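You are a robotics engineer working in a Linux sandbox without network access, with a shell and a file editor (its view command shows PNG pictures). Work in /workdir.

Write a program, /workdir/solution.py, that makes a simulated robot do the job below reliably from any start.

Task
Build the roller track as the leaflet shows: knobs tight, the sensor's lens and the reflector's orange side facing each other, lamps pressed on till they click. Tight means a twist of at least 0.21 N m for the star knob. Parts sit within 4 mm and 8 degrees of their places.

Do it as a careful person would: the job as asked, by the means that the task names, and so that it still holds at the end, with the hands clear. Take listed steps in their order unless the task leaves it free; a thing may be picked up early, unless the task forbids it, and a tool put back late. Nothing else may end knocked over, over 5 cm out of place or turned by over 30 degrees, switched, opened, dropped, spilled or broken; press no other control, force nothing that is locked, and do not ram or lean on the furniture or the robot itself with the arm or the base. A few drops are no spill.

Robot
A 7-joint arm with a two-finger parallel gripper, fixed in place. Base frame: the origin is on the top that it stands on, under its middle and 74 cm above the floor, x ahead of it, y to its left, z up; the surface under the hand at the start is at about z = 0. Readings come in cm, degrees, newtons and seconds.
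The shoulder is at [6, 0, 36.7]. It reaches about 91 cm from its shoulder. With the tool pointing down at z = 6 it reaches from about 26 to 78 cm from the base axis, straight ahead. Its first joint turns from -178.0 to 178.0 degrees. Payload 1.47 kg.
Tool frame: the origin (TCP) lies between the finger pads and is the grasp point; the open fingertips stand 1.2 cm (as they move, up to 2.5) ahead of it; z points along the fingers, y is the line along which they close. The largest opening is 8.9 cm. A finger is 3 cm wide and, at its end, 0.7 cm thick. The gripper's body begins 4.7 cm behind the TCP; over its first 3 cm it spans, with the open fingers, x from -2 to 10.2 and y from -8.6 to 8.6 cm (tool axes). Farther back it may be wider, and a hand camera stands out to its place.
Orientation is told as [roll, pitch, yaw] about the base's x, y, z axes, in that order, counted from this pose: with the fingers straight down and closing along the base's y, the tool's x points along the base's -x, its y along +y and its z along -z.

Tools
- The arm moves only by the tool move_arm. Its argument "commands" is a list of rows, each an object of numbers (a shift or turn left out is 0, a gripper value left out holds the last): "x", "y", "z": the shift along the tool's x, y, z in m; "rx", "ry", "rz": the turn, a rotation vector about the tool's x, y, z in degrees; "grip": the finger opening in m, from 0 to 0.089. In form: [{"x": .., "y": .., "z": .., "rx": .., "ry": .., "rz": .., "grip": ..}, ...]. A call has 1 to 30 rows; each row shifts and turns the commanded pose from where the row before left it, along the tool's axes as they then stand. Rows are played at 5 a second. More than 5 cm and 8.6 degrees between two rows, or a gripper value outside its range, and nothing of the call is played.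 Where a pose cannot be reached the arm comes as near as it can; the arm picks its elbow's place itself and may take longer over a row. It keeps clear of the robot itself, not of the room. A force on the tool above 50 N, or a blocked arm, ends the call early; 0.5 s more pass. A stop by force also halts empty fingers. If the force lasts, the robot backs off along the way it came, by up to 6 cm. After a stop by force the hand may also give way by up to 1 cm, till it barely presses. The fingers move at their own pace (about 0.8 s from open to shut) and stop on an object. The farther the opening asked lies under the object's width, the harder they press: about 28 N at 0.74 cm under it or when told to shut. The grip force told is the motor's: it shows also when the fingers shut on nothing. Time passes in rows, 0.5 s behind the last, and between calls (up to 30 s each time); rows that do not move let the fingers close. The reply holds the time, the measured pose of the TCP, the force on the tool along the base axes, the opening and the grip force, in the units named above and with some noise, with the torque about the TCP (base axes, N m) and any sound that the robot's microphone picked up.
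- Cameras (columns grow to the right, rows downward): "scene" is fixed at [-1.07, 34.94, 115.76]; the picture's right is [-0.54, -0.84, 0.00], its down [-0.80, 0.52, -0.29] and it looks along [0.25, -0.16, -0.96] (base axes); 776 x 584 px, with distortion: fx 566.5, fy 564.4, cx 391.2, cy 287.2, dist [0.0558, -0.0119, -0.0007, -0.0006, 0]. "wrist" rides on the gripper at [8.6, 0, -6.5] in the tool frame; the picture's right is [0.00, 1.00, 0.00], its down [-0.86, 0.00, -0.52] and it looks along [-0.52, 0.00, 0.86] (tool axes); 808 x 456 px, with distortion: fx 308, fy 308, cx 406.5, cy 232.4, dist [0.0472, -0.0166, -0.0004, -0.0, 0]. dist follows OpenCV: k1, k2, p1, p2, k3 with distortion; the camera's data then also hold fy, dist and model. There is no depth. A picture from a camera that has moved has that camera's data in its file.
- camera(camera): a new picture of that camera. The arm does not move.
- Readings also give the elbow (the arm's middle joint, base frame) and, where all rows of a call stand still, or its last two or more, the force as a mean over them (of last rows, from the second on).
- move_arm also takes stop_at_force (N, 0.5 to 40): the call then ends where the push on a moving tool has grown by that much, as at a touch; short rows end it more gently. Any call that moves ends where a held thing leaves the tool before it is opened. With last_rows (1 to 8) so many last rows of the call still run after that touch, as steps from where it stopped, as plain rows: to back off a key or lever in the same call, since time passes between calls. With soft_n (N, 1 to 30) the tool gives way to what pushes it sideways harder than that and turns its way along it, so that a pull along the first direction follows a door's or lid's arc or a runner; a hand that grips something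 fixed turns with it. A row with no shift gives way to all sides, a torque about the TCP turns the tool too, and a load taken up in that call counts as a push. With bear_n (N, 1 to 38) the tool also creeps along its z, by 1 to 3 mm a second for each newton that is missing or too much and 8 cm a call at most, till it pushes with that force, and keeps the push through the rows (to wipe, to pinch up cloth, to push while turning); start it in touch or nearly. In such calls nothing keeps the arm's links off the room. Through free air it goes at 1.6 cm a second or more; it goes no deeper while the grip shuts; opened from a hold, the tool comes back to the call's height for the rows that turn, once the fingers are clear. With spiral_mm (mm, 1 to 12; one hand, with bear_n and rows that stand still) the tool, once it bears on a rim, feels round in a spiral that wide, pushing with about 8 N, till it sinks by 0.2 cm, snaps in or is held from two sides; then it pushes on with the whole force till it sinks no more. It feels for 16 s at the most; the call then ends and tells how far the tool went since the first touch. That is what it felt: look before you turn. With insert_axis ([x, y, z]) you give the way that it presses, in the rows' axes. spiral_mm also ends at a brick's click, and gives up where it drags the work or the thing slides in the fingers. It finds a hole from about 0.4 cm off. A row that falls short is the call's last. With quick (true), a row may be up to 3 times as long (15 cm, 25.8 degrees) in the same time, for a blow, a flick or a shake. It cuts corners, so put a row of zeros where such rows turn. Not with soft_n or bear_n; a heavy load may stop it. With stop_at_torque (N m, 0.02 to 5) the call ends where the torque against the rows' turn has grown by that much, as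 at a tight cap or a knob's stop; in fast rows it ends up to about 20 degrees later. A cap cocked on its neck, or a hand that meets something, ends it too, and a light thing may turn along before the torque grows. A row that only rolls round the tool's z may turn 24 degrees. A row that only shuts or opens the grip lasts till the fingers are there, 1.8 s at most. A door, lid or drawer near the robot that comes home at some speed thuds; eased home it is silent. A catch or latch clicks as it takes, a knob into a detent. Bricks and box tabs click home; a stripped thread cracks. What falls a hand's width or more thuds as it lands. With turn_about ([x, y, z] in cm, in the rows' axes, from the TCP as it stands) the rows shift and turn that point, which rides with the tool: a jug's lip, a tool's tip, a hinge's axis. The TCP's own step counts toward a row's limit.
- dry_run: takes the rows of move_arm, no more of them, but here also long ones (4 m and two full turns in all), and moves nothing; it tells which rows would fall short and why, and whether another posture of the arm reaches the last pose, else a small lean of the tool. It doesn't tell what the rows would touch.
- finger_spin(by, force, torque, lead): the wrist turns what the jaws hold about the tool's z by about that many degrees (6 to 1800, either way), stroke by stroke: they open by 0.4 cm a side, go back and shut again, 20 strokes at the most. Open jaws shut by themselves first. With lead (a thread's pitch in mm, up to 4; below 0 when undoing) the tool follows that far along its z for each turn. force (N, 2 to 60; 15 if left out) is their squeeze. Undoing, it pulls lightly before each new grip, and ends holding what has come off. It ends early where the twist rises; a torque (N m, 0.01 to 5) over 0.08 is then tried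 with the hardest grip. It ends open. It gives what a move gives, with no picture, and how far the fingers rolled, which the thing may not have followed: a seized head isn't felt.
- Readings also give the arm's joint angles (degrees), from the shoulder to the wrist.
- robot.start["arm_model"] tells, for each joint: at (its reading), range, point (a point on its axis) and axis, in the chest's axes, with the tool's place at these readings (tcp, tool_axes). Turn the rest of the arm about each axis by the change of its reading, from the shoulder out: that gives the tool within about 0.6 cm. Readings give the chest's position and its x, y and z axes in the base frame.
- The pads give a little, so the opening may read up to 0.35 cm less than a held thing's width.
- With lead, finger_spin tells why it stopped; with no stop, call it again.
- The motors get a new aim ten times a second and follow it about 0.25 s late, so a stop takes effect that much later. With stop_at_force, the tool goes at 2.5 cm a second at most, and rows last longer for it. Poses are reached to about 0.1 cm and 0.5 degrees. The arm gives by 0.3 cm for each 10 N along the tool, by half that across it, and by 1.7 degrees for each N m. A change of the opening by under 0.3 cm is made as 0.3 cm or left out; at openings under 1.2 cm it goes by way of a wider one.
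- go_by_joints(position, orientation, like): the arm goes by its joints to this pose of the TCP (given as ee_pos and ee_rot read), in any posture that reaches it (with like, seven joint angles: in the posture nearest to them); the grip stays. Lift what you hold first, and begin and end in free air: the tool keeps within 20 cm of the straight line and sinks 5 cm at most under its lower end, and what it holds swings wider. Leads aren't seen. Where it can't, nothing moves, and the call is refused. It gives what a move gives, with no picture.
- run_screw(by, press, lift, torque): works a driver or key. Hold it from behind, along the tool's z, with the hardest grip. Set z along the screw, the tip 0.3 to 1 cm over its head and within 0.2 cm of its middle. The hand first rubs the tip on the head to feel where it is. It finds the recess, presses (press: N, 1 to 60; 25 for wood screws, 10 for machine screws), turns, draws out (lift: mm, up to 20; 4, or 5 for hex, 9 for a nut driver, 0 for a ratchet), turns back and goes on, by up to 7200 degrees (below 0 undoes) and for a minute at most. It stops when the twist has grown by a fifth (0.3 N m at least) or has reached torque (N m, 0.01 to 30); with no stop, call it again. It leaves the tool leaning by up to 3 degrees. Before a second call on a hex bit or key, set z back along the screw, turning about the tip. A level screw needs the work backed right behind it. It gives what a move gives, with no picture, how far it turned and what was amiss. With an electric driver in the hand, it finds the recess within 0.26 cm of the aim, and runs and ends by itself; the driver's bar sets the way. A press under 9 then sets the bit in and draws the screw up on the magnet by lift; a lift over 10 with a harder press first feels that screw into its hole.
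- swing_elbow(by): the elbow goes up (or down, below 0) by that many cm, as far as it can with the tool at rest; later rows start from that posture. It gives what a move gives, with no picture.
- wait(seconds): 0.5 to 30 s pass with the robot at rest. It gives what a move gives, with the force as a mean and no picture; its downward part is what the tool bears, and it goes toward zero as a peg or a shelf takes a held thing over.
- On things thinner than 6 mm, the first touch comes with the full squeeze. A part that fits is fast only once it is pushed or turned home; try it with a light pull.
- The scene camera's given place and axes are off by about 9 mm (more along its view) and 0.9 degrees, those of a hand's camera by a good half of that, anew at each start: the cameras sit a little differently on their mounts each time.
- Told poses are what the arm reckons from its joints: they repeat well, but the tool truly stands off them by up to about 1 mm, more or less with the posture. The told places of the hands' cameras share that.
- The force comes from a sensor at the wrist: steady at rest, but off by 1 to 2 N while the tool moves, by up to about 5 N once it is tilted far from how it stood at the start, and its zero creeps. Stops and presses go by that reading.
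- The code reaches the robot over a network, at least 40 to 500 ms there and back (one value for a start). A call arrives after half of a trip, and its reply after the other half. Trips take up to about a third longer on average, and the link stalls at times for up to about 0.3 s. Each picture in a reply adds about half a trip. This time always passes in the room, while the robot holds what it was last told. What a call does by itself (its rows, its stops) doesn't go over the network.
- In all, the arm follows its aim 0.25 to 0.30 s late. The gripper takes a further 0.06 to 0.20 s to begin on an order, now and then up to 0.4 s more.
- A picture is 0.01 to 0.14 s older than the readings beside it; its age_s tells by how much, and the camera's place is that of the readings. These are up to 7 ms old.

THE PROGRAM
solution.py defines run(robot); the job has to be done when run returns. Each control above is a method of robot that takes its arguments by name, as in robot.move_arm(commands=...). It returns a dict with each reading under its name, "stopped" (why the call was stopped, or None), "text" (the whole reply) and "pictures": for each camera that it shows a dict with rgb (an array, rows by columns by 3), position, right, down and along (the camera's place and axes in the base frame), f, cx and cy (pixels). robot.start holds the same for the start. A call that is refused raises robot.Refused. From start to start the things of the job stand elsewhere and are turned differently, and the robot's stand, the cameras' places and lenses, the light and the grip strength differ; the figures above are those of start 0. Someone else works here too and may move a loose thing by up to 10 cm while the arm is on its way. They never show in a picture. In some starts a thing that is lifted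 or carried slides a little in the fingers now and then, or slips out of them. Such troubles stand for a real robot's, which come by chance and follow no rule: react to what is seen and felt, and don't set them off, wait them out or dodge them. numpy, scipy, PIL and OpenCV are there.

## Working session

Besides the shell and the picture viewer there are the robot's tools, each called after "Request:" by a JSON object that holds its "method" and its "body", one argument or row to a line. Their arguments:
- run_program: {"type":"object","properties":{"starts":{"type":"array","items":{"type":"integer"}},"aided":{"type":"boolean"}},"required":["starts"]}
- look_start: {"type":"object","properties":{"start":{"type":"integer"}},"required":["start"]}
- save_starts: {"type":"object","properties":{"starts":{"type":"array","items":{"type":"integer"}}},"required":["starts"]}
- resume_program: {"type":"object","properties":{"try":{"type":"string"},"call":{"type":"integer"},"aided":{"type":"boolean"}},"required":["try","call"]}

Start 0 reads:
t: 0.0
ee_pos: [45.69, 7.65, 39.84]
ee_rot: [0.1, -0.2, 0.2]
wrist_force: [0.0, 0.0, 0.0]
moment: [0.0, 0.0, 0.0]
width: 8.88
gripper_force: 0.0
joint angles: [92.6, -41.9, -60.5, 118.0, -35.7, 86.4, -137.9]
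elbow: [11.42, -17.38, 60.21]
chest position: [-0.01, 0.01, 36.7]
chest axes: [[1.0, 0.0004, 0.0], [-0.0004, 1.0, 0.0], [0.0, 0.0, 1.0]]
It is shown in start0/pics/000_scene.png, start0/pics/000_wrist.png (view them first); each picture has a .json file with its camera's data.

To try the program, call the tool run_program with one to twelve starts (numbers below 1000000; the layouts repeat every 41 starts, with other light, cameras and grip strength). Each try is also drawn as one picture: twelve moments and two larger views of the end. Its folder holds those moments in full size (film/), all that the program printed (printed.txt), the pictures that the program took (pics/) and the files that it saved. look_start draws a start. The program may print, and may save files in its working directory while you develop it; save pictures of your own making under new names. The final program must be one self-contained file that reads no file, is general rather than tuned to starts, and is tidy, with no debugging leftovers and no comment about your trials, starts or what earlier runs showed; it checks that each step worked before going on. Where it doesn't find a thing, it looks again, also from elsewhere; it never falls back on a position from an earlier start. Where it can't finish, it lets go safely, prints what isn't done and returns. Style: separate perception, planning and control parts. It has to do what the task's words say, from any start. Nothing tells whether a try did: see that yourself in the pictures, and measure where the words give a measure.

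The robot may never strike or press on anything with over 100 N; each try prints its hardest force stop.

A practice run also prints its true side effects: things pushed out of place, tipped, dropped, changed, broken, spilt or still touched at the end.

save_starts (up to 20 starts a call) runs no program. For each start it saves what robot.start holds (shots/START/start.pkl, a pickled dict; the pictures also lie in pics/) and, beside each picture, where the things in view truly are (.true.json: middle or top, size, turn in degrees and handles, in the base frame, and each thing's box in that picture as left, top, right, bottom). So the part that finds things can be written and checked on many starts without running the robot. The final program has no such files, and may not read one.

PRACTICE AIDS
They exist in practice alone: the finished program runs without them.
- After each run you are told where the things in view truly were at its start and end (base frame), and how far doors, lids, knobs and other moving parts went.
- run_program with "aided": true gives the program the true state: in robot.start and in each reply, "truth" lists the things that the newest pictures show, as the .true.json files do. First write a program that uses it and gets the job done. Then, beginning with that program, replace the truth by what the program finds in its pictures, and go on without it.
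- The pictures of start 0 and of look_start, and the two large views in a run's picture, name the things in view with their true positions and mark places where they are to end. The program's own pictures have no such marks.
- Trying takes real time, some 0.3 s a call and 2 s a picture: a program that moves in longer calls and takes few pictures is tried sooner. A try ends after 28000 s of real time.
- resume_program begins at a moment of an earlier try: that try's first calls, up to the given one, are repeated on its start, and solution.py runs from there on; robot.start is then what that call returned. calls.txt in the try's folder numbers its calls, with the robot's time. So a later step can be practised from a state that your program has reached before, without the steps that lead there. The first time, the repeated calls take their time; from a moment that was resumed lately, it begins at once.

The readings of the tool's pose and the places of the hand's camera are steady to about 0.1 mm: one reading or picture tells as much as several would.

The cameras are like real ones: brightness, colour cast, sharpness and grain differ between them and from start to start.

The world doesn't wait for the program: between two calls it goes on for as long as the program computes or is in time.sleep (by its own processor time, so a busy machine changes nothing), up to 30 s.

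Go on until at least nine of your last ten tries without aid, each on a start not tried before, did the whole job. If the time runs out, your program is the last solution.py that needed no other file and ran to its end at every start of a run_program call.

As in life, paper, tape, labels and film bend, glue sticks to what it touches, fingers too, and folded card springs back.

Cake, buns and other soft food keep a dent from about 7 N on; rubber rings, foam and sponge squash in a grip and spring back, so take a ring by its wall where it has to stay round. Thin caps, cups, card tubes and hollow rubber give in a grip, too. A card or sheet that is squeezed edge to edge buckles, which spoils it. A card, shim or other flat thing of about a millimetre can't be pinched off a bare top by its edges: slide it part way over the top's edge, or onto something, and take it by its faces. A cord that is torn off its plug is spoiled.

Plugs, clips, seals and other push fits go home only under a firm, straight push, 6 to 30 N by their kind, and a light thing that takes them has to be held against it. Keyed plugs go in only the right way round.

```bash
cd /workdir; ls -laR . | head -50; cat start0/pics/*.json; nproc; free -g; python3 -c "import cv2, scipy, numpy; print(cv2.__version__, scipy.__version__, numpy.__version__)"; pip list 2>/dev/null
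```

```text
.:
total 16
drwxr-xr-x  4 agent agent 4096 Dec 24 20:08 .
drwxr-xr-x 22 root  root  4096 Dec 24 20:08 ..
drwxr-xr-x  2 agent agent 4096 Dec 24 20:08 pics
drwxr-xr-x  3 agent agent 4096 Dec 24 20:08 start0

./pics:
total 8
drwxr-xr-x 2 agent agent 4096 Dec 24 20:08 .
drwxr-xr-x 4 agent agent 4096 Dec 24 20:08 ..

./start0:
total 12
drwxr-xr-x 3 agent agent 4096 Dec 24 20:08 .
drwxr-xr-x 4 agent agent 4096 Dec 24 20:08 ..
drwxr-xr-x 2 agent agent 4096 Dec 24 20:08 pics

./start0/pics:
total 1164
drwxr-xr-x 2 agent agent   4096 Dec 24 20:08 .
drwxr-xr-x 3 agent agent   4096 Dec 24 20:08 ..
-rw-r--r-- 1 agent agent    275 Jan  1  1970 000_scene.json
-rw-r--r-- 1 agent agent 637294 Jan  1  1970 000_scene.png
-rw-r--r-- 1 agent agent    266 Jan  1  1970 000_wrist.json
-rw-r--r-- 1 agent agent 533895 Jan  1  1970 000_wrist.png
{"position": [-1.07, 34.94, 115.76], "right": [-0.5448, -0.8386, 0.0], "down": [-0.8016, 0.5208, -0.2936], "along": [0.2462, -0.16, -0.9559], "f": 566.5, "cx": 391.2, "cy": 287.2, "fy": 564.4, "dist": [0.0558, -0.0119, -0.0007, -0.0006, 0], "model": "radial", "age_s": 0.021}{"position": [37.02, 7.6, 46.27], "right": [-0.0031, 1.0, 0.0014], "down": [0.8536, 0.002, 0.5208], "along": [0.5209, 0.0029, -0.8536], "f": 308.0, "cx": 406.5, "cy": 232.4, "fy": 308.0, "dist": [0.0472, -0.0166, -0.0004, -0.0, 0], "model": "radial", "age_s": 0.041}2
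               total        used        free      shared  buff/cache   available
Mem:               3           0           3           0           0           3
Swap:              0           0           0
4.12.0 1.16.1 2.3.5
```

View /workdir/start0/pics/000_scene.png

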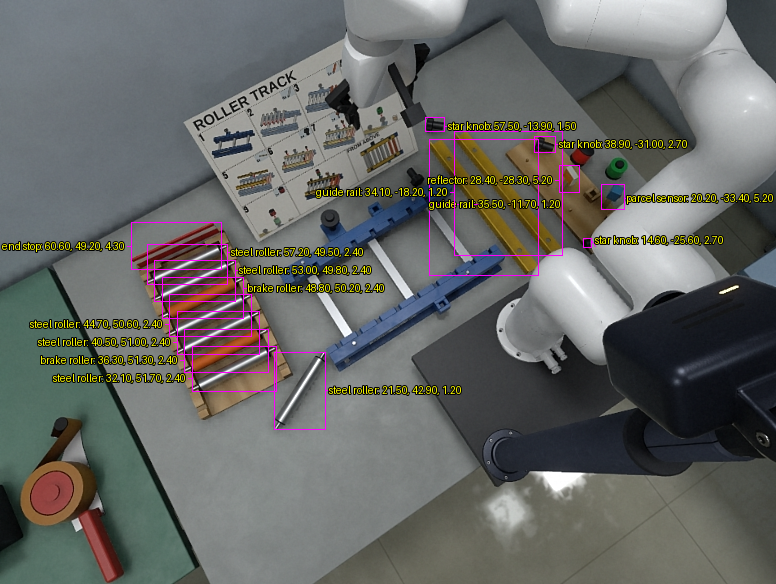

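View /workdir/start0/pics/000_wrist.png

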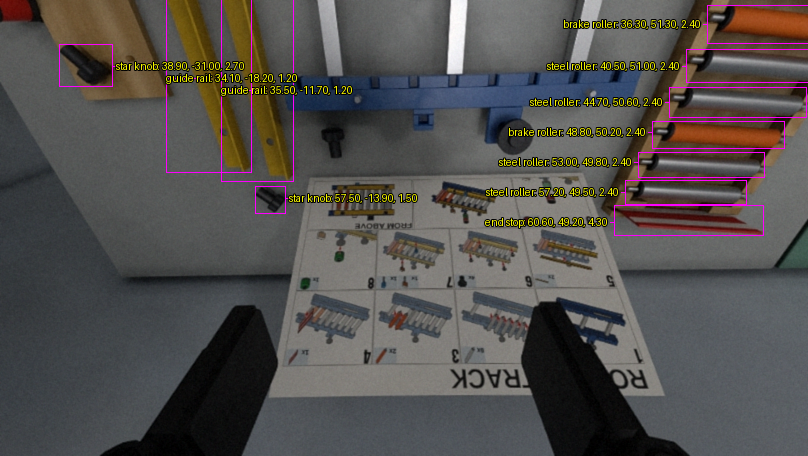

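Request:
{"method": "save_starts", "body": {
  "starts": [0,1,2,3,4,5,6,7,8,9,10,11,12,13,14,15,16,17,18,19]
}}

```text
shots/0: start.pkl, pics/000_scene.true.json, pics/000_wrist.true.json
shots/1: start.pkl, pics/000_scene.true.json, pics/000_wrist.true.json
shots/2: start.pkl, pics/000_scene.true.json, pics/000_wrist.true.json
shots/3: start.pkl, pics/000_scene.true.json, pics/000_wrist.true.json
shots/4: start.pkl, pics/000_scene.true.json, pics/000_wrist.true.json
shots/5: start.pkl, pics/000_scene.true.json, pics/000_wrist.true.json
shots/6: start.pkl, pics/000_scene.true.json, pics/000_wrist.true.json
shots/7: start.pkl, pics/000_scene.true.json, pics/000_wrist.true.json
shots/8: start.pkl, pics/000_scene.true.json, pics/000_wrist.true.json
shots/9: start.pkl, pics/000_scene.true.json, pics/000_wrist.true.json
shots/10: start.pkl, pics/000_scene.true.json, pics/000_wrist.true.json
shots/11: start.pkl, pics/000_scene.true.json, pics/000_wrist.true.json
shots/12: start.pkl, pics/000_scene.true.json, pics/000_wrist.true.json
shots/13: start.pkl, pics/000_scene.true.json, pics/000_wrist.true.json
shots/14: start.pkl, pics/000_scene.true.json, pics/000_wrist.true.json
shots/15: start.pkl, pics/000_scene.true.json, pics/000_wrist.true.json
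shots/16: start.pkl, pics/000_scene.true.json, pics/000_wrist.true.json
shots/17: start.pkl, pics/000_scene.true.json, pics/000_wrist.true.json
shots/18: start.pkl, pics/000_scene.true.json, pics/000_wrist.true.json
shots/19: start.pkl, pics/000_scene.true.json, pics/000_wrist.true.json
```

Request:
{"method": "look_start", "body": {
  "start": 1
}}

```text
t: 0.0
ee_pos: [37.66, 18.54, 37.79]
ee_rot: [0.0, -0.1, 0.0]
wrist_force: [0.0, 0.0, 0.0]
moment: [0.0, 0.0, 0.0]
width: 8.88
gripper_force: 0.0
joint angles: [63.2, -24.8, -27.8, 129.7, -11.8, 72.8, -138.8]
elbow: [4.51, -8.3, 65.22]
chest position: [0.0, -0.01, 36.73]
chest axes: [[1.0, 0.0, 0.0], [0.0, 1.0, 0.0], [0.0, 0.0, 1.0]]
pictures: runs/002_start1/pics/000_scene.png, runs/002_start1/pics/000_wrist.png
```

```bash
cd /workdir; ls -R shots/0 runs; cat shots/0/pics/000_scene.true.json; echo; cat shots/0/pics/000_wrist.true.json; python3 -c "
import pickle
d=pickle.load(open('shots/0/start.pkl','rb'))
for k,v in d.items():
    if k=='pictures':
        for c,p in v.items(): print(c,{a:(b if a!='rgb' else b.shape) for a,b in p.items()})
    else: print(k,v)
"
```

```text
runs:
002_start1

runs/002_start1:
pics

runs/002_start1/pics:
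000_scene.json
000_scene.png
000_wrist.json
000_wrist.png

shots/0:
pics
start.pkl

shots/0/pics:
000_scene.json
000_scene.png
000_scene.true.json
000_wrist.json
000_wrist.png
000_wrist.true.json
{"time_s": 0.0, "things": [{"name": "steel roller", "centre": [21.5, 42.9, 1.2], "size": [2.5, 17.6, 2.5], "yaw": 27.0, "tilt": 70, "foot_top_z": [-0.4, 2.8], "box": [274, 352, 325, 429]}, {"name": "steel roller", "centre": [32.1, 51.7, 2.4], "size": [2.5, 17.6, 2.5], "yaw": -5.0, "tilt": 0, "foot_top_z": [1.1, 3.6], "box": [192, 346, 276, 391]}, {"name": "steel roller", "centre": [40.5, 51.0, 2.4], "size": [2.5, 17.6, 2.5], "yaw": -5.0, "tilt": 0, "foot_top_z": [1.1, 3.6], "box": [177, 311, 259, 354]}, {"name": "steel roller", "centre": [44.7, 50.6, 2.4], "size": [2.5, 17.6, 2.5], "yaw": -5.0, "tilt": 0, "foot_top_z": [1.1, 3.6], "box": [169, 294, 251, 336]}, {"name": "steel roller", "centre": [53.0, 49.8, 2.4], "size": [2.5, 17.6, 2.5], "yaw": -5.0, "tilt": 0, "foot_top_z": [1.1, 3.6], "box": [154, 260, 235, 301]}, {"name": "steel roller", "centre": [57.2, 49.5, 2.4], "size": [2.5, 17.6, 2.5], "yaw": -5.0, "tilt": 0, "foot_top_z": [1.1, 3.6], "box": [147, 244, 227, 284]}, {"name": "brake roller", "centre": [36.3, 51.3, 2.4], "size": [2.5, 17.6, 2.5], "yaw": -5.0, "tilt": 0, "foot_top_z": [1.1, 3.6], "box": [184, 329, 268, 372]}, {"name": "brake roller", "centre": [48.8, 50.2, 2.4], "size": [2.5, 17.6, 2.5], "yaw": -5.0, "tilt": 0, "foot_top_z": [1.1, 3.6], "box": [162, 277, 243, 318]}, {"name": "end stop", "centre": [60.6, 49.2, 4.3], "size": [0.4, 17.6, 7.0], "yaw": -5.0, "tilt": 0, "foot_top_z": [0.8, 7.8], "box": [131, 222, 221, 269]}, {"name": "guide rail", "centre": [35.5, -11.7, 1.2], "size": [37.4, 3.5, 2.4], "yaw": 0.0, "tilt": 0, "foot_top_z": [0.0, 2.4], "box": [429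, 139, 538, 275]}, {"name": "guide rail", "centre": [34.1, -18.2, 1.2], "size": [37.4, 3.5, 2.4], "yaw": 1.0, "tilt": 0, "foot_top_z": [0.0, 2.4], "box": [454, 131, 562, 255]}, {"name": "parcel sensor", "centre": [20.2, -33.4, 5.2], "size": [2.0, 2.2, 8.0], "yaw": -61.0, "tilt": 0, "foot_top_z": [1.2, 9.2], "box": [601, 184, 624, 209]}, {"name": "reflector", "centre": [28.4, -28.3, 5.2], "size": [3.2, 1.2, 8.0], "yaw": 174.0, "tilt": 0, "foot_top_z": [1.2, 9.2], "box": [559, 165, 579, 192]}, {"name": "star knob", "centre": [38.9, -31.0, 2.7], "size": [3.0, 3.0, 3.9], "yaw": -119.0, "tilt": 90, "foot_top_z": [1.2, 4.2], "box": [534, 136, 555, 152]}, {"name": "star knob", "centre": [14.6, -25.6, 2.7], "size": [3.0, 3.0, 3.9], "yaw": 64.0, "tilt": 90, "foot_top_z": [1.2, 4.2], "box": [583, 238, 591, 247]}, {"name": "star knob", "centre": [57.5, -13.9, 1.5], "size": [3.0, 3.0, 3.9], "yaw": -133.0, "tilt": 90, "foot_top_z": [0.0, 3.0], "box": [425, 117, 444, 131]}]}
{"time_s": 0.0, "things": [{"name": "steel roller", "centre": [21.5, 42.9, 1.2], "size": [2.5, 17.6, 2.5], "yaw": 27.0, "tilt": 70, "foot_top_z": [-0.4, 2.8]}, {"name": "steel roller", "centre": [32.1, 51.7, 2.4], "size": [2.5, 17.6, 2.5], "yaw": -5.0, "tilt": 0, "foot_top_z": [1.1, 3.6]}, {"name": "steel roller", "centre": [40.5, 51.0, 2.4], "size": [2.5, 17.6, 2.5], "yaw": -5.0, "tilt": 0, "foot_top_z": [1.1, 3.6], "box": [686, 49, 823, 82]}, {"name": "steel roller", "centre": [44.7, 50.6, 2.4], "size": [2.5, 17.6, 2.5], "yaw": -5.0, "tilt": 0, "foot_top_z": [1.1, 3.6], "box": [669, 87, 806, 117]}, {"name": "steel roller", "centre": [53.0, 49.8, 2.4], "size": [2.5, 17.6, 2.5], "yaw": -5.0, "tilt": 0, "foot_top_z": [1.1, 3.6], "box": [638, 152, 764, 177]}, {"name": "steel roller", "centre": [57.2, 49.5, 2.4], "size":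 [2.5, 17.6, 2.5], "yaw": -5.0, "tilt": 0, "foot_top_z": [1.1, 3.6], "box": [625, 180, 746, 204]}, {"name": "brake roller", "centre": [36.3, 51.3, 2.4], "size": [2.5, 17.6, 2.5], "yaw": -5.0, "tilt": 0, "foot_top_z": [1.1, 3.6], "box": [707, 5, 822, 43]}, {"name": "brake roller", "centre": [48.8, 50.2, 2.4], "size": [2.5, 17.6, 2.5], "yaw": -5.0, "tilt": 0, "foot_top_z": [1.1, 3.6], "box": [652, 121, 784, 148]}, {"name": "end stop", "centre": [60.6, 49.2, 4.3], "size": [0.4, 17.6, 7.0], "yaw": -5.0, "tilt": 0, "foot_top_z": [0.8, 7.8], "box": [614, 205, 763, 235]}, {"name": "guide rail", "centre": [35.5, -11.7, 1.2], "size": [37.4, 3.5, 2.4], "yaw": 0.0, "tilt": 0, "foot_top_z": [0.0, 2.4], "box": [221, -2, 293, 181]}, {"name": "guide rail", "centre": [34.1, -18.2, 1.2], "size": [37.4, 3.5, 2.4], "yaw": 1.0, "tilt": 0, "foot_top_z": [0.0, 2.4], "box": [166, -3, 251, 172]}, {"name": "parcel sensor", "centre": [20.2, -33.4, 5.2], "size": [2.0, 2.2, 8.0], "yaw": -61.0, "tilt": 0, "foot_top_z": [1.2, 9.2]}, {"name": "reflector", "centre": [28.4, -28.3, 5.2], "size": [3.2, 1.2, 8.0], "yaw": 174.0, "tilt": 0, "foot_top_z": [1.2, 9.2]}, {"name": "star knob", "centre": [38.9, -31.0, 2.7], "size": [3.0, 3.0, 3.9], "yaw": -119.0, "tilt": 90, "foot_top_z": [1.2, 4.2], "box": [59, 44, 112, 86]}, {"name": "star knob", "centre": [14.6, -25.6, 2.7], "size": [3.0, 3.0, 3.9], "yaw": 64.0, "tilt": 90, "foot_top_z": [1.2, 4.2]}, {"name": "star knob", "centre": [57.5, -13.9, 1.5], "size": [3.0, 3.0, 3.9], "yaw": -133.0, "tilt": 90, "foot_top_z": [0.0, 3.0], "box": [255, 186, 285, 213]}]}stopped None
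text t: 0.0
ee_pos: [45.69, 7.65, 39.84]
ee_rot: [0.1, -0.2, 0.2]
wrist_force: [0.0, 0.0, 0.0]
moment: [0.0, 0.0, 0.0]
width: 8.88
gripper_force: 0.0
joint angles: [92.6, -41.9, -60.5, 118.0, -35.7, 86.4, -137.9]
elbow: [11.42, -17.38, 60.21]
chest position: [-0.01, 0.01, 36.7]
chest axes: [[1.0, 0.0004, 0.0], [-0.0004, 1.0, 0.0], [0.0, 0.0, 1.0]]
t 0.0
ee_pos [45.69, 7.65, 39.84]
ee_rot [0.1, -0.2, 0.2]
wrist_force [0.0, 0.0, 0.0]
moment [0.0, 0.0, 0.0]
width 8.88
gripper_force 0.0
joint angles [92.6, -41.9, -60.5, 118.0, -35.7, 86.4, -137.9]
elbow [11.42, -17.38, 60.21]
chest position [-0.01, 0.01, 36.7]
chest axes [[1.0, 0.0004, 0.0], [-0.0004, 1.0, 0.0], [0.0, 0.0, 1.0]]
scene {'position': array([ -1.07,  34.94, 115.76]), 'right': array([-0.5448, -0.8386,  0.    ]), 'down': array([-0.8016,  0.5208, -0.2936]), 'along': array([ 0.2462, -0.16  , -0.9559]), 'f': 566.5, 'cx': 391.2, 'cy': 287.2, 'fy': 564.4, 'dist': array([ 0.0558, -0.0119, -0.0007, -0.0006,  0.    ]), 'model': 'radial', 'age_s': 0.021, 'rgb': (584, 776, 3)}
wrist {'position': array([37.02,  7.6 , 46.27]), 'right': array([-0.0031,  1.    ,  0.0014]), 'down': array([0.8536, 0.002 , 0.5208]), 'along': array([ 0.5209,  0.0029, -0.8536]), 'f': 308.0, 'cx': 406.5, 'cy': 232.4, 'fy': 308.0, 'dist': array([ 0.0472, -0.0166, -0.0004, -0.    ,  0.    ]), 'model': 'radial', 'age_s': 0.041, 'rgb': (456, 808, 3)}
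arm_model {'at': [92.61, -41.89, -60.53, 118.0, -35.67, 86.39, -137.93], 'range': [[-175.0, 175.0], [-116.0, 118.0], [-175.0, 175.0], [-3.0, 181.0], [-175.0, 175.0], [-95.0, 178.0], [-175.0, 175.0]], 'point': [[6.0, 0.0, 0.0], [6.0, 0.0, 0.0], [6.89, -19.54, 21.81], [11.37, -17.42, 23.54], [39.99, 2.48, 27.79], [39.99, 2.48, 27.79], [45.65, 7.61, 18.12]], 'axis': [[0.0, 0.0, 1.0], [-0.999, -0.0455, 0.0], [0.0304, -0.667, 0.7444], [-0.5209, 0.6251, 0.5814], [0.739, 0.6711, -0.0594], [-0.6723, 0.7402, -0.0009], [0.0032, 0.0017, -1.0]], 'slides': [False, False, False, False, False, False, False], 'tcp': [45.7, 7.63, 3.14], 'tool_axes': [[-1.0, -0.003, -0.0033], [-0.0031, 1.0, 0.0017], [0.0032, 0.0017, -1.0]]}
```

View /workdir/runs/002_start1/pics/000_scene.png

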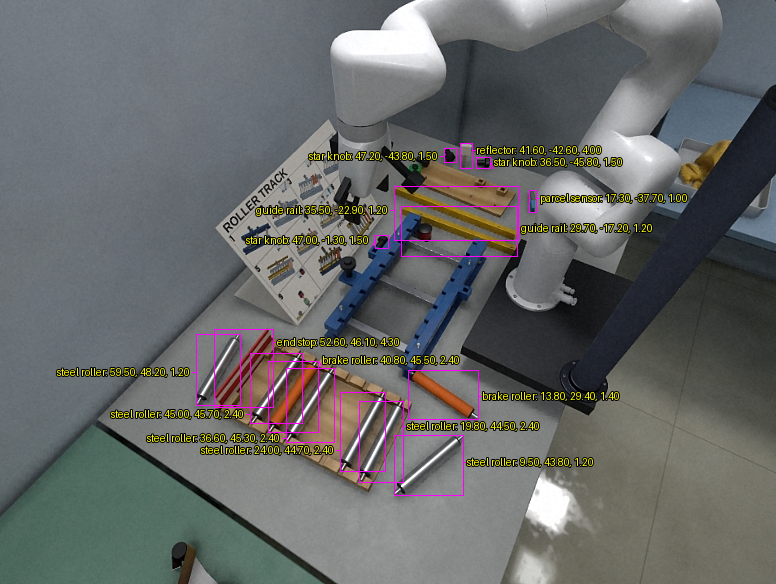

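View /workdir/runs/002_start1/pics/000_wrist.png

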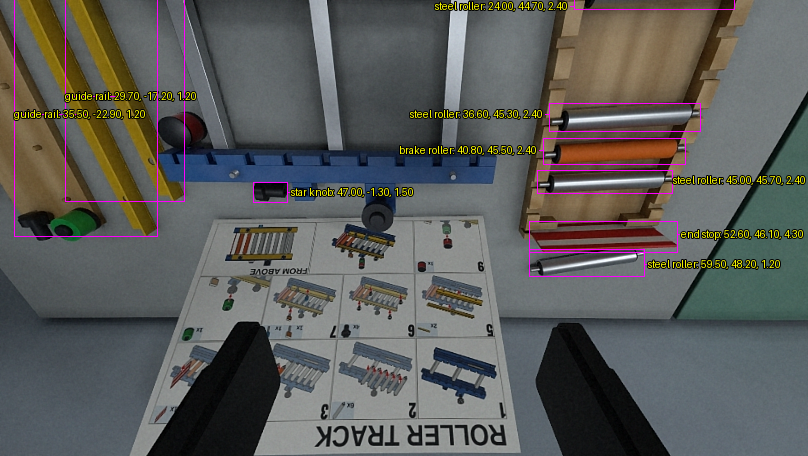

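```bash
cd /workdir; mkdir -p v; cat > mont.py <<'E'
import sys, cv2, numpy as np
def mont(files, out, cols=2, scale=1.0, labels=True):
    ims=[cv2.imread(f) if isinstance(f,str) else f for f in files]
    ims=[cv2.resize(i,None,fx=scale,fy=scale,interpolation=cv2.INTER_AREA if scale<1 else cv2.INTER_CUBIC) for i in ims]
    h=max(i.shape[0] for i in ims); w=max(i.shape[1] for i in ims)
    rows=(len(ims)+cols-1)//cols
    M=np.zeros((rows*h,cols*w,3),np.uint8)
    for k,i in enumerate(ims):
        r,c=divmod(k,cols); M[r*h:r*h+i.shape[0],c*w:c*w+i.shape[1]]=i
        if labels and isinstance(files[k],str): cv2.putText(M,files[k][-32:],(c*w+3,r*h+14),0,0.45,(0,255,255),1)
    cv2.imwrite(out,M)
if __name__=='__main__':
    mont(sys.argv[4:],sys.argv[1],int(sys.argv[2]),float(sys.argv[3]))
E
python3 mont.py v/a.png 2 1 shots/{2,3,4,5}/pics/000_scene.png
python3 mont.py v/b.png 2 1 shots/{6,7,8,9}/pics/000_scene.png
python3 - <<'E'
import json
for s in range(20):
    d=json.load(open(f'/workdir/shots/{s}/pics/000_scene.true.json'))
    print(s)
    for t in d['things']:
        if 'roller' in t['name'] and t['centre'][2]>2: continue
        print('   ',t['name'],t['centre'],t['size'],t['yaw'],t['tilt'],t['foot_top_z'])
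    if s>6: break
E
```

```text
0
    steel roller [21.5, 42.9, 1.2] [2.5, 17.6, 2.5] 27.0 70 [-0.4, 2.8]
    end stop [60.6, 49.2, 4.3] [0.4, 17.6, 7.0] -5.0 0 [0.8, 7.8]
    guide rail [35.5, -11.7, 1.2] [37.4, 3.5, 2.4] 0.0 0 [0.0, 2.4]
    guide rail [34.1, -18.2, 1.2] [37.4, 3.5, 2.4] 1.0 0 [0.0, 2.4]
    parcel sensor [20.2, -33.4, 5.2] [2.0, 2.2, 8.0] -61.0 0 [1.2, 9.2]
    reflector [28.4, -28.3, 5.2] [3.2, 1.2, 8.0] 174.0 0 [1.2, 9.2]
    star knob [38.9, -31.0, 2.7] [3.0, 3.0, 3.9] -119.0 90 [1.2, 4.2]
    star knob [14.6, -25.6, 2.7] [3.0, 3.0, 3.9] 64.0 90 [1.2, 4.2]
    star knob [57.5, -13.9, 1.5] [3.0, 3.0, 3.9] -133.0 90 [0.0, 3.0]
1
    steel roller [9.5, 43.8, 1.2] [2.5, 17.6, 2.5] 158.0 20 [-0.4, 2.8]
    steel roller [59.5, 48.2, 1.2] [2.5, 17.6, 2.5] 12.0 20 [-0.4, 2.8]
    brake roller [13.8, 29.4, 1.4] [2.5, 17.6, 2.5] -97.0 3 [-0.1, 3.0]
    end stop [52.6, 46.1, 4.3] [0.4, 17.6, 7.0] 3.0 0 [0.8, 7.8]
    guide rail [29.7, -17.2, 1.2] [37.4, 3.5, 2.4] 2.0 0 [0.0, 2.4]
    guide rail [35.5, -22.9, 1.2] [37.4, 3.5, 2.4] 0.0 0 [0.0, 2.4]
    parcel sensor [17.3, -37.7, 1.0] [2.0, 2.2, 8.0] -62.0 90 [0.0, 2.0]
    reflector [41.6, -42.6, 4.0] [3.2, 1.2, 8.0] 20.0 0 [0.0, 8.0]
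    star knob [47.2, -43.8, 1.5] [3.0, 3.0, 3.9] -47.0 90 [0.0, 3.0]
    star knob [36.5, -45.8, 1.5] [3.0, 3.0, 3.9] 118.0 90 [-0.4, 3.3]
    star knob [47.0, -1.3, 1.5] [3.0, 3.0, 3.9] 87.0 90 [0.0, 3.0]
2
    steel roller [10.1, 43.0, 1.2] [2.5, 17.6, 2.5] 178.0 20 [-0.4, 2.8]
    end stop [54.5, 44.6, 4.3] [0.4, 17.6, 7.0] 3.0 0 [0.8, 7.8]
    guide rail [36.6, -17.2, 1.2] [37.4, 3.5, 2.4] -1.0 0 [0.0, 2.4]
    guide rail [35.5, -22.9, 1.2] [37.4, 3.5, 2.4] 0.0 0 [0.0, 2.4]
    parcel sensor [16.0, -35.3, 4.0] [2.0, 2.2, 8.0] -98.0 0 [0.0, 8.0]
    reflector [28.2, -31.3, 5.2] [3.2, 1.2, 8.0] 87.0 0 [1.2, 9.2]
    star knob [44.5, -44.5, 1.5] [3.0, 3.0, 3.9] 151.0 90 [0.0, 3.0]
    star knob [35.6, -42.5, 1.5] [3.0, 3.0, 3.9] 128.0 90 [0.0, 3.0]
    star knob [47.2, -3.6, 1.5] [3.0, 3.0, 3.9] -7.0 90 [0.0, 3.0]
3
    steel roller [55.6, 39.3, 1.2] [2.5, 17.6, 2.5] 0.0 20 [-0.4, 2.8]
    brake roller [4.8, 38.1, 1.3] [2.5, 17.6, 2.5] 9.0 156 [-0.4, 2.9]
    end stop [49.0, 41.6, 4.3] [0.4, 17.6, 7.0] 3.0 0 [0.8, 7.8]
    guide rail [36.4, -21.4, 1.2] [37.4, 3.5, 2.4] 1.0 0 [0.0, 2.4]
    guide rail [36.9, -28.7, 1.2] [37.4, 3.5, 2.4] 2.0 0 [0.0, 2.4]
    parcel sensor [20.2, -46.5, 4.0] [2.0, 2.2, 8.0] -111.0 0 [0.0, 8.0]
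    reflector [38.5, -39.7, 5.2] [3.2, 1.2, 8.0] -114.0 0 [1.2, 9.2]
    star knob [32.2, -47.6, 1.5] [3.0, 3.0, 3.9] 142.0 90 [0.0, 3.0]
    star knob [33.6, -14.7, 1.5] [3.0, 3.0, 3.9] -126.0 90 [0.0, 3.0]
    star knob [9.6, -32.0, 1.5] [3.0, 3.0, 3.9] 140.0 90 [-0.4, 3.3]
4
    steel roller [36.2, 33.4, 1.2] [2.5, 17.6, 2.5] 166.0 160 [-0.4, 2.8]
    steel roller [73.9, -11.8, 1.2] [2.5, 17.6, 2.5] -178.0 20 [-0.4, 2.8]
    brake roller [27.8, 10.8, 1.2] [2.5, 17.6, 2.5] 42.0 164 [-0.3, 2.8]
    end stop [63.5, 0.5, 4.3] [0.4, 17.6, 7.0] -45.0 0 [0.8, 7.8]
    guide rail [14.7, -38.6, 1.2] [37.4, 3.5, 2.4] -44.0 0 [0.0, 2.4]
    guide rail [8.4, -39.8, 1.2] [37.4, 3.5, 2.4] -45.0 0 [0.0, 2.4]
    parcel sensor [-17.3, -44.8, 4.0] [2.0, 2.2, 8.0] 135.0 0 [0.0, 8.0]
    reflector [24.7, -57.8, 4.0] [3.2, 1.2, 8.0] -25.0 0 [0.0, 8.0]
    star knob [-13.0, -28.8, 1.5] [3.0, 3.0, 3.9] 160.0 90 [0.0, 3.0]
    star knob [22.4, -17.9, 1.5] [3.0, 3.0, 3.9] 116.0 90 [0.0, 3.0]
    star knob [30.0, -41.1, 1.5] [3.0, 3.0, 3.9] 3.0 90 [0.0, 3.0]
5
    steel roller [25.5, 50.1, 1.2] [2.5, 17.6, 2.5] 0.0 2 [-0.1, 2.5]
    steel roller [37.7, 36.3, 1.2] [2.5, 17.6, 2.5] 85.0 2 [-0.1, 2.5]
    end stop [62.0, 51.1, 4.3] [0.4, 17.6, 7.0] 2.0 0 [0.8, 7.8]
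    guide rail [49.3, 13.4, 1.2] [37.4, 3.5, 2.4] 92.0 0 [0.0, 2.4]
    guide rail [35.5, -17.9, 1.2] [37.4, 3.5, 2.4] 0.0 0 [0.0, 2.4]
    parcel sensor [32.2, -4.3, 4.0] [2.0, 2.2, 8.0] 4.0 0 [0.0, 8.0]
    reflector [55.7, -23.4, 4.0] [3.2, 1.2, 8.0] 103.0 0 [0.0, 8.0]
    star knob [13.9, -31.2, 1.5] [3.0, 3.0, 3.9] 40.0 90 [0.0, 3.0]
    star knob [43.1, -12.2, 1.5] [3.0, 3.0, 3.9] 4.0 90 [0.0, 3.0]
    star knob [26.7, 5.8, 1.5] [3.0, 3.0, 3.9] -106.0 90 [0.0, 3.0]
6
    steel roller [9.9, 53.2, 1.2] [2.5, 17.6, 2.5] 148.0 20 [-0.4, 2.8]
    steel roller [19.9, 36.2, 1.2] [2.5, 17.6, 2.5] -94.0 20 [-0.4, 2.8]
    brake roller [47.0, 28.4, 1.2] [2.5, 17.6, 2.5] 1.0 164 [-0.3, 2.8]
    end stop [59.7, 52.6, 4.3] [0.4, 17.6, 7.0] 2.0 0 [0.8, 7.8]
    guide rail [35.7, -12.2, 1.2] [37.4, 3.5, 2.4] -2.0 0 [0.0, 2.4]
    guide rail [35.5, -17.9, 1.2] [37.4, 3.5, 2.4] 0.0 0 [0.0, 2.4]
    parcel sensor [49.1, -39.3, 4.0] [2.0, 2.2, 8.0] 179.0 0 [0.0, 8.0]
    reflector [51.9, -27.7, 4.0] [3.2, 1.2, 8.0] -52.0 0 [0.0, 8.0]
    star knob [38.5, -4.7, 1.5] [3.0, 3.0, 3.9] 94.0 90 [0.0, 3.0]
    star knob [37.4, -40.7, 1.5] [3.0, 3.0, 3.9] 41.0 90 [0.0, 3.0]
    star knob [50.5, -2.8, 1.5] [3.0, 3.0, 3.9] -127.0 90 [0.0, 3.0]
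7
    steel roller [9.9, 41.6, 1.2] [2.5, 17.6, 2.5] 33.0 20 [-0.4, 2.8]
    steel roller [60.7, 46.2, 1.2] [2.5, 17.6, 2.5] -17.0 20 [-0.4, 2.8]
    end stop [52.9, 42.2, 4.3] [0.4, 17.6, 7.0] 2.0 0 [0.8, 7.8]
    guide rail [38.9, -17.6, 1.2] [37.4, 3.5, 2.4] 0.0 0 [0.0, 2.4]
    guide rail [35.5, -22.9, 1.2] [37.4, 3.5, 2.4] 0.0 0 [0.0, 2.4]
    parcel sensor [17.9, -27.8, 4.0] [2.0, 2.2, 8.0] 84.0 0 [0.0, 8.0]
    reflector [45.1, -43.7, 4.0] [3.2, 1.2, 8.0] -95.0 0 [0.0, 8.0]
    star knob [27.0, -42.5, 1.5] [3.0, 3.0, 3.9] 9.0 90 [0.0, 3.0]
    star knob [29.5, -3.3, 1.5] [3.0, 3.0, 3.9] 2.0 90 [0.0, 3.0]
    star knob [13.6, -29.0, 1.5] [3.0, 3.0, 3.9] -85.0 90 [0.0, 3.0]
```

View /workdir/v/a.png

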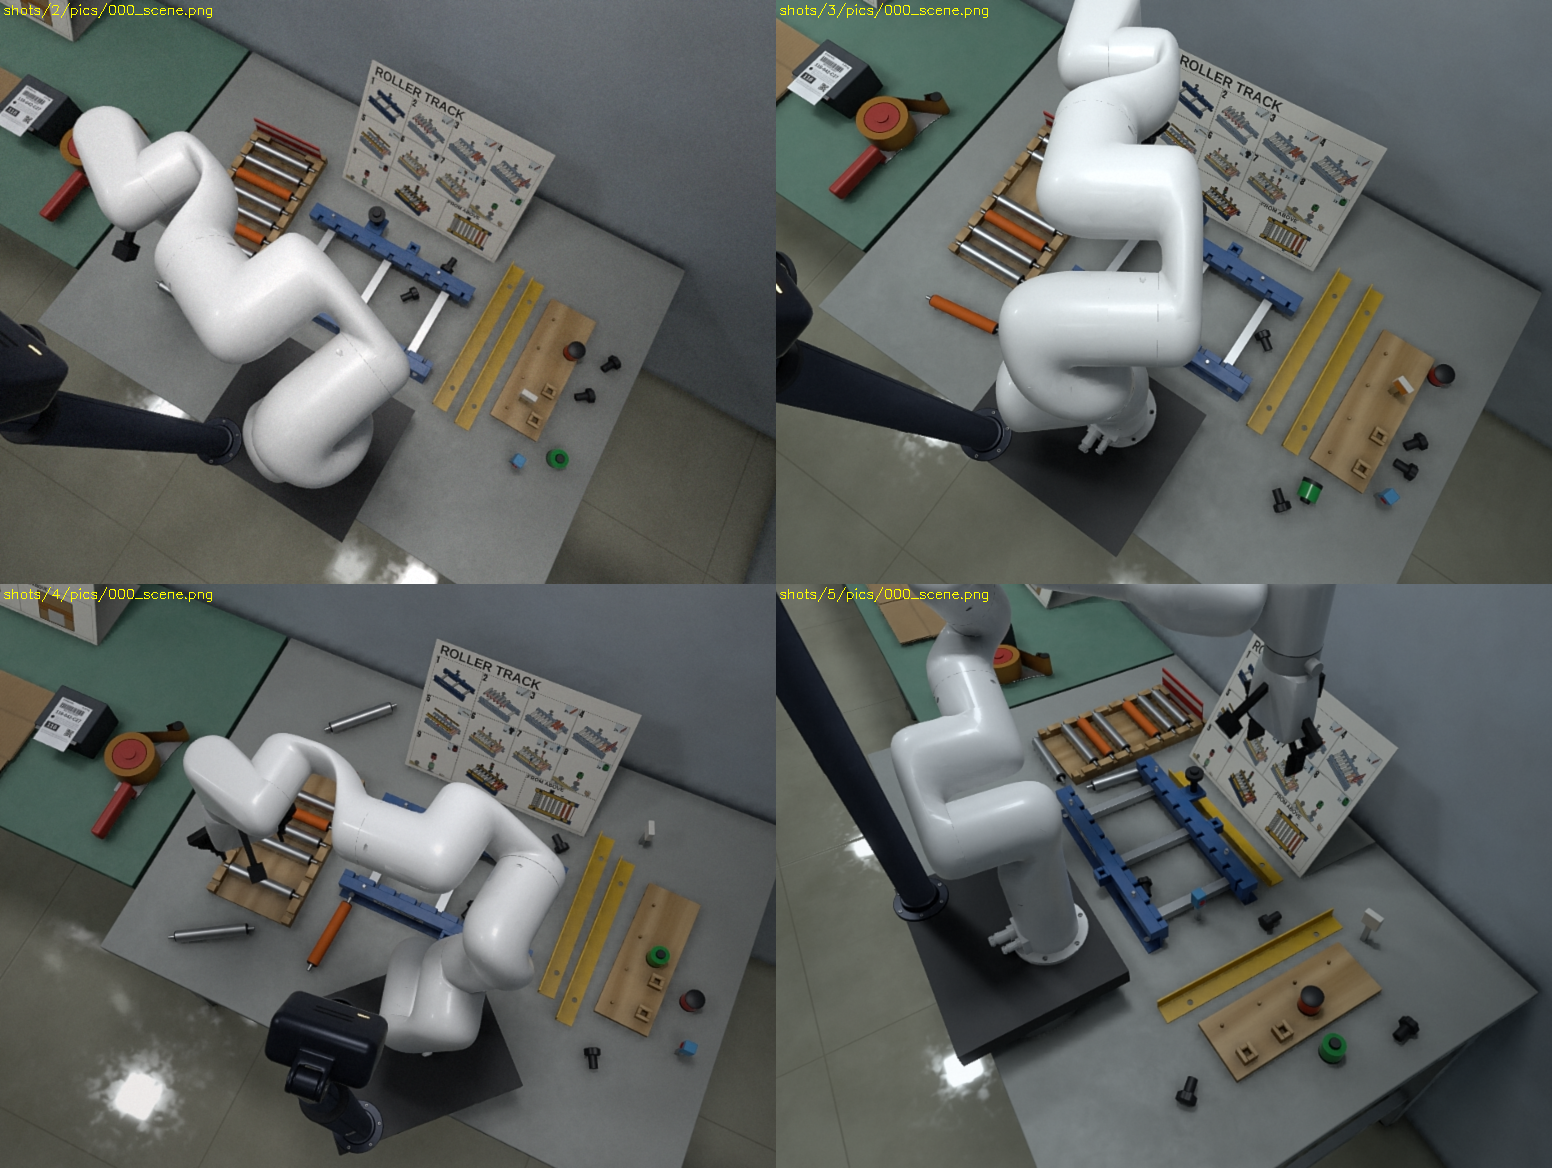

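View /workdir/v/b.png

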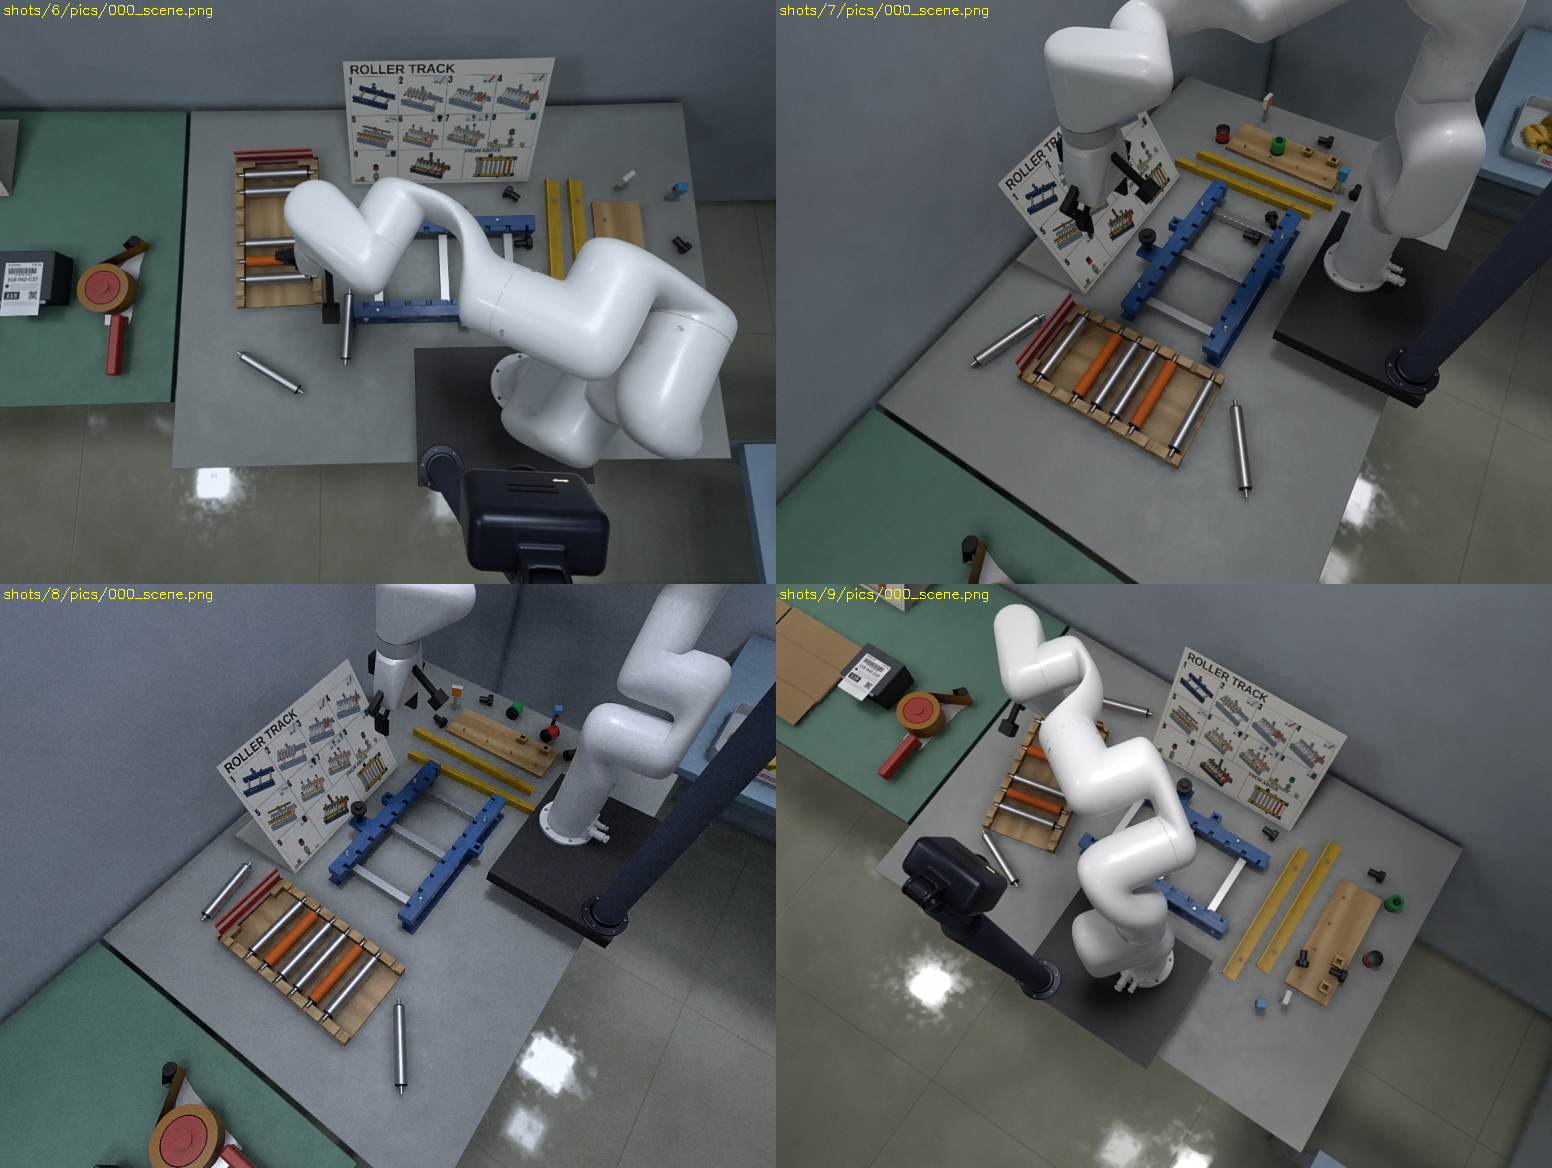

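Request:
{"method": "save_starts", "body": {
  "starts": [20,21,22,23,24,25,26,27,28,29]
}}

```text
shots/20: start.pkl, pics/000_scene.true.json, pics/000_wrist.true.json
shots/21: start.pkl, pics/000_scene.true.json, pics/000_wrist.true.json
shots/22: start.pkl, pics/000_scene.true.json, pics/000_wrist.true.json
shots/23: start.pkl, pics/000_scene.true.json, pics/000_wrist.true.json
shots/24: start.pkl, pics/000_scene.true.json, pics/000_wrist.true.json
shots/25: start.pkl, pics/000_scene.true.json, pics/000_wrist.true.json
shots/26: start.pkl, pics/000_scene.true.json, pics/000_wrist.true.json
shots/27: start.pkl, pics/000_scene.true.json, pics/000_wrist.true.json
shots/28: start.pkl, pics/000_scene.true.json, pics/000_wrist.true.json
shots/29: start.pkl, pics/000_scene.true.json, pics/000_wrist.true.json
```

```bash
cd /workdir; cat > geo0.py <<'E'
import numpy as np, cv2, json, pickle
def ray(cam,uv):
    K=np.array([[cam['f'],0,cam['cx']],[0,cam.get('fy',cam['f']),cam['cy']],[0,0,1.]])
    p=cv2.undistortPoints(np.array(uv,float).reshape(-1,1,2),K,np.array(cam['dist'],float)).reshape(-1,2)
    d=p[:,:1]*np.array(cam['right'])+p[:,1:]*np.array(cam['down'])+np.array(cam['along'])
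    return d/np.linalg.norm(d,axis=1,keepdims=True)
def tri(obs):
    A=np.zeros((3,3));b=np.zeros(3)
    for cam,uv in obs:
        d=ray(cam,uv)[0];P=np.eye(3)-np.outer(d,d);A+=P;b+=P@np.array(cam['position'])
    return np.linalg.solve(A,b)
def onz(cam,uv,z):
    d=ray(cam,uv);o=np.array(cam['position']);return o+d*((z-o[2])/d[:,2:])
E
python3 - <<'E'
from geo0 import *
d=pickle.load(open('shots/0/start.pkl','rb'))['pictures']
s,w=d['scene'],d['wrist']
print(tri([(s,(184,122)),(w,(664,396))]))
print(tri([(s,(257,242)),(w,(580,174))]))
print(tri([(s,(417,155)),(w,(310,176))]))
E
python3 mont.py v/a.png 3 0.66 shots/{10,11,12,13,14,15,16,17,18}/pics/000_scene.png
```

```text
[67.75729767 34.04491313 27.30322151]
[ 5.39734802e+01  3.45601340e+01 -4.10657015e-04]
[ 67.79231998 -18.63898307 -33.61996992]
```

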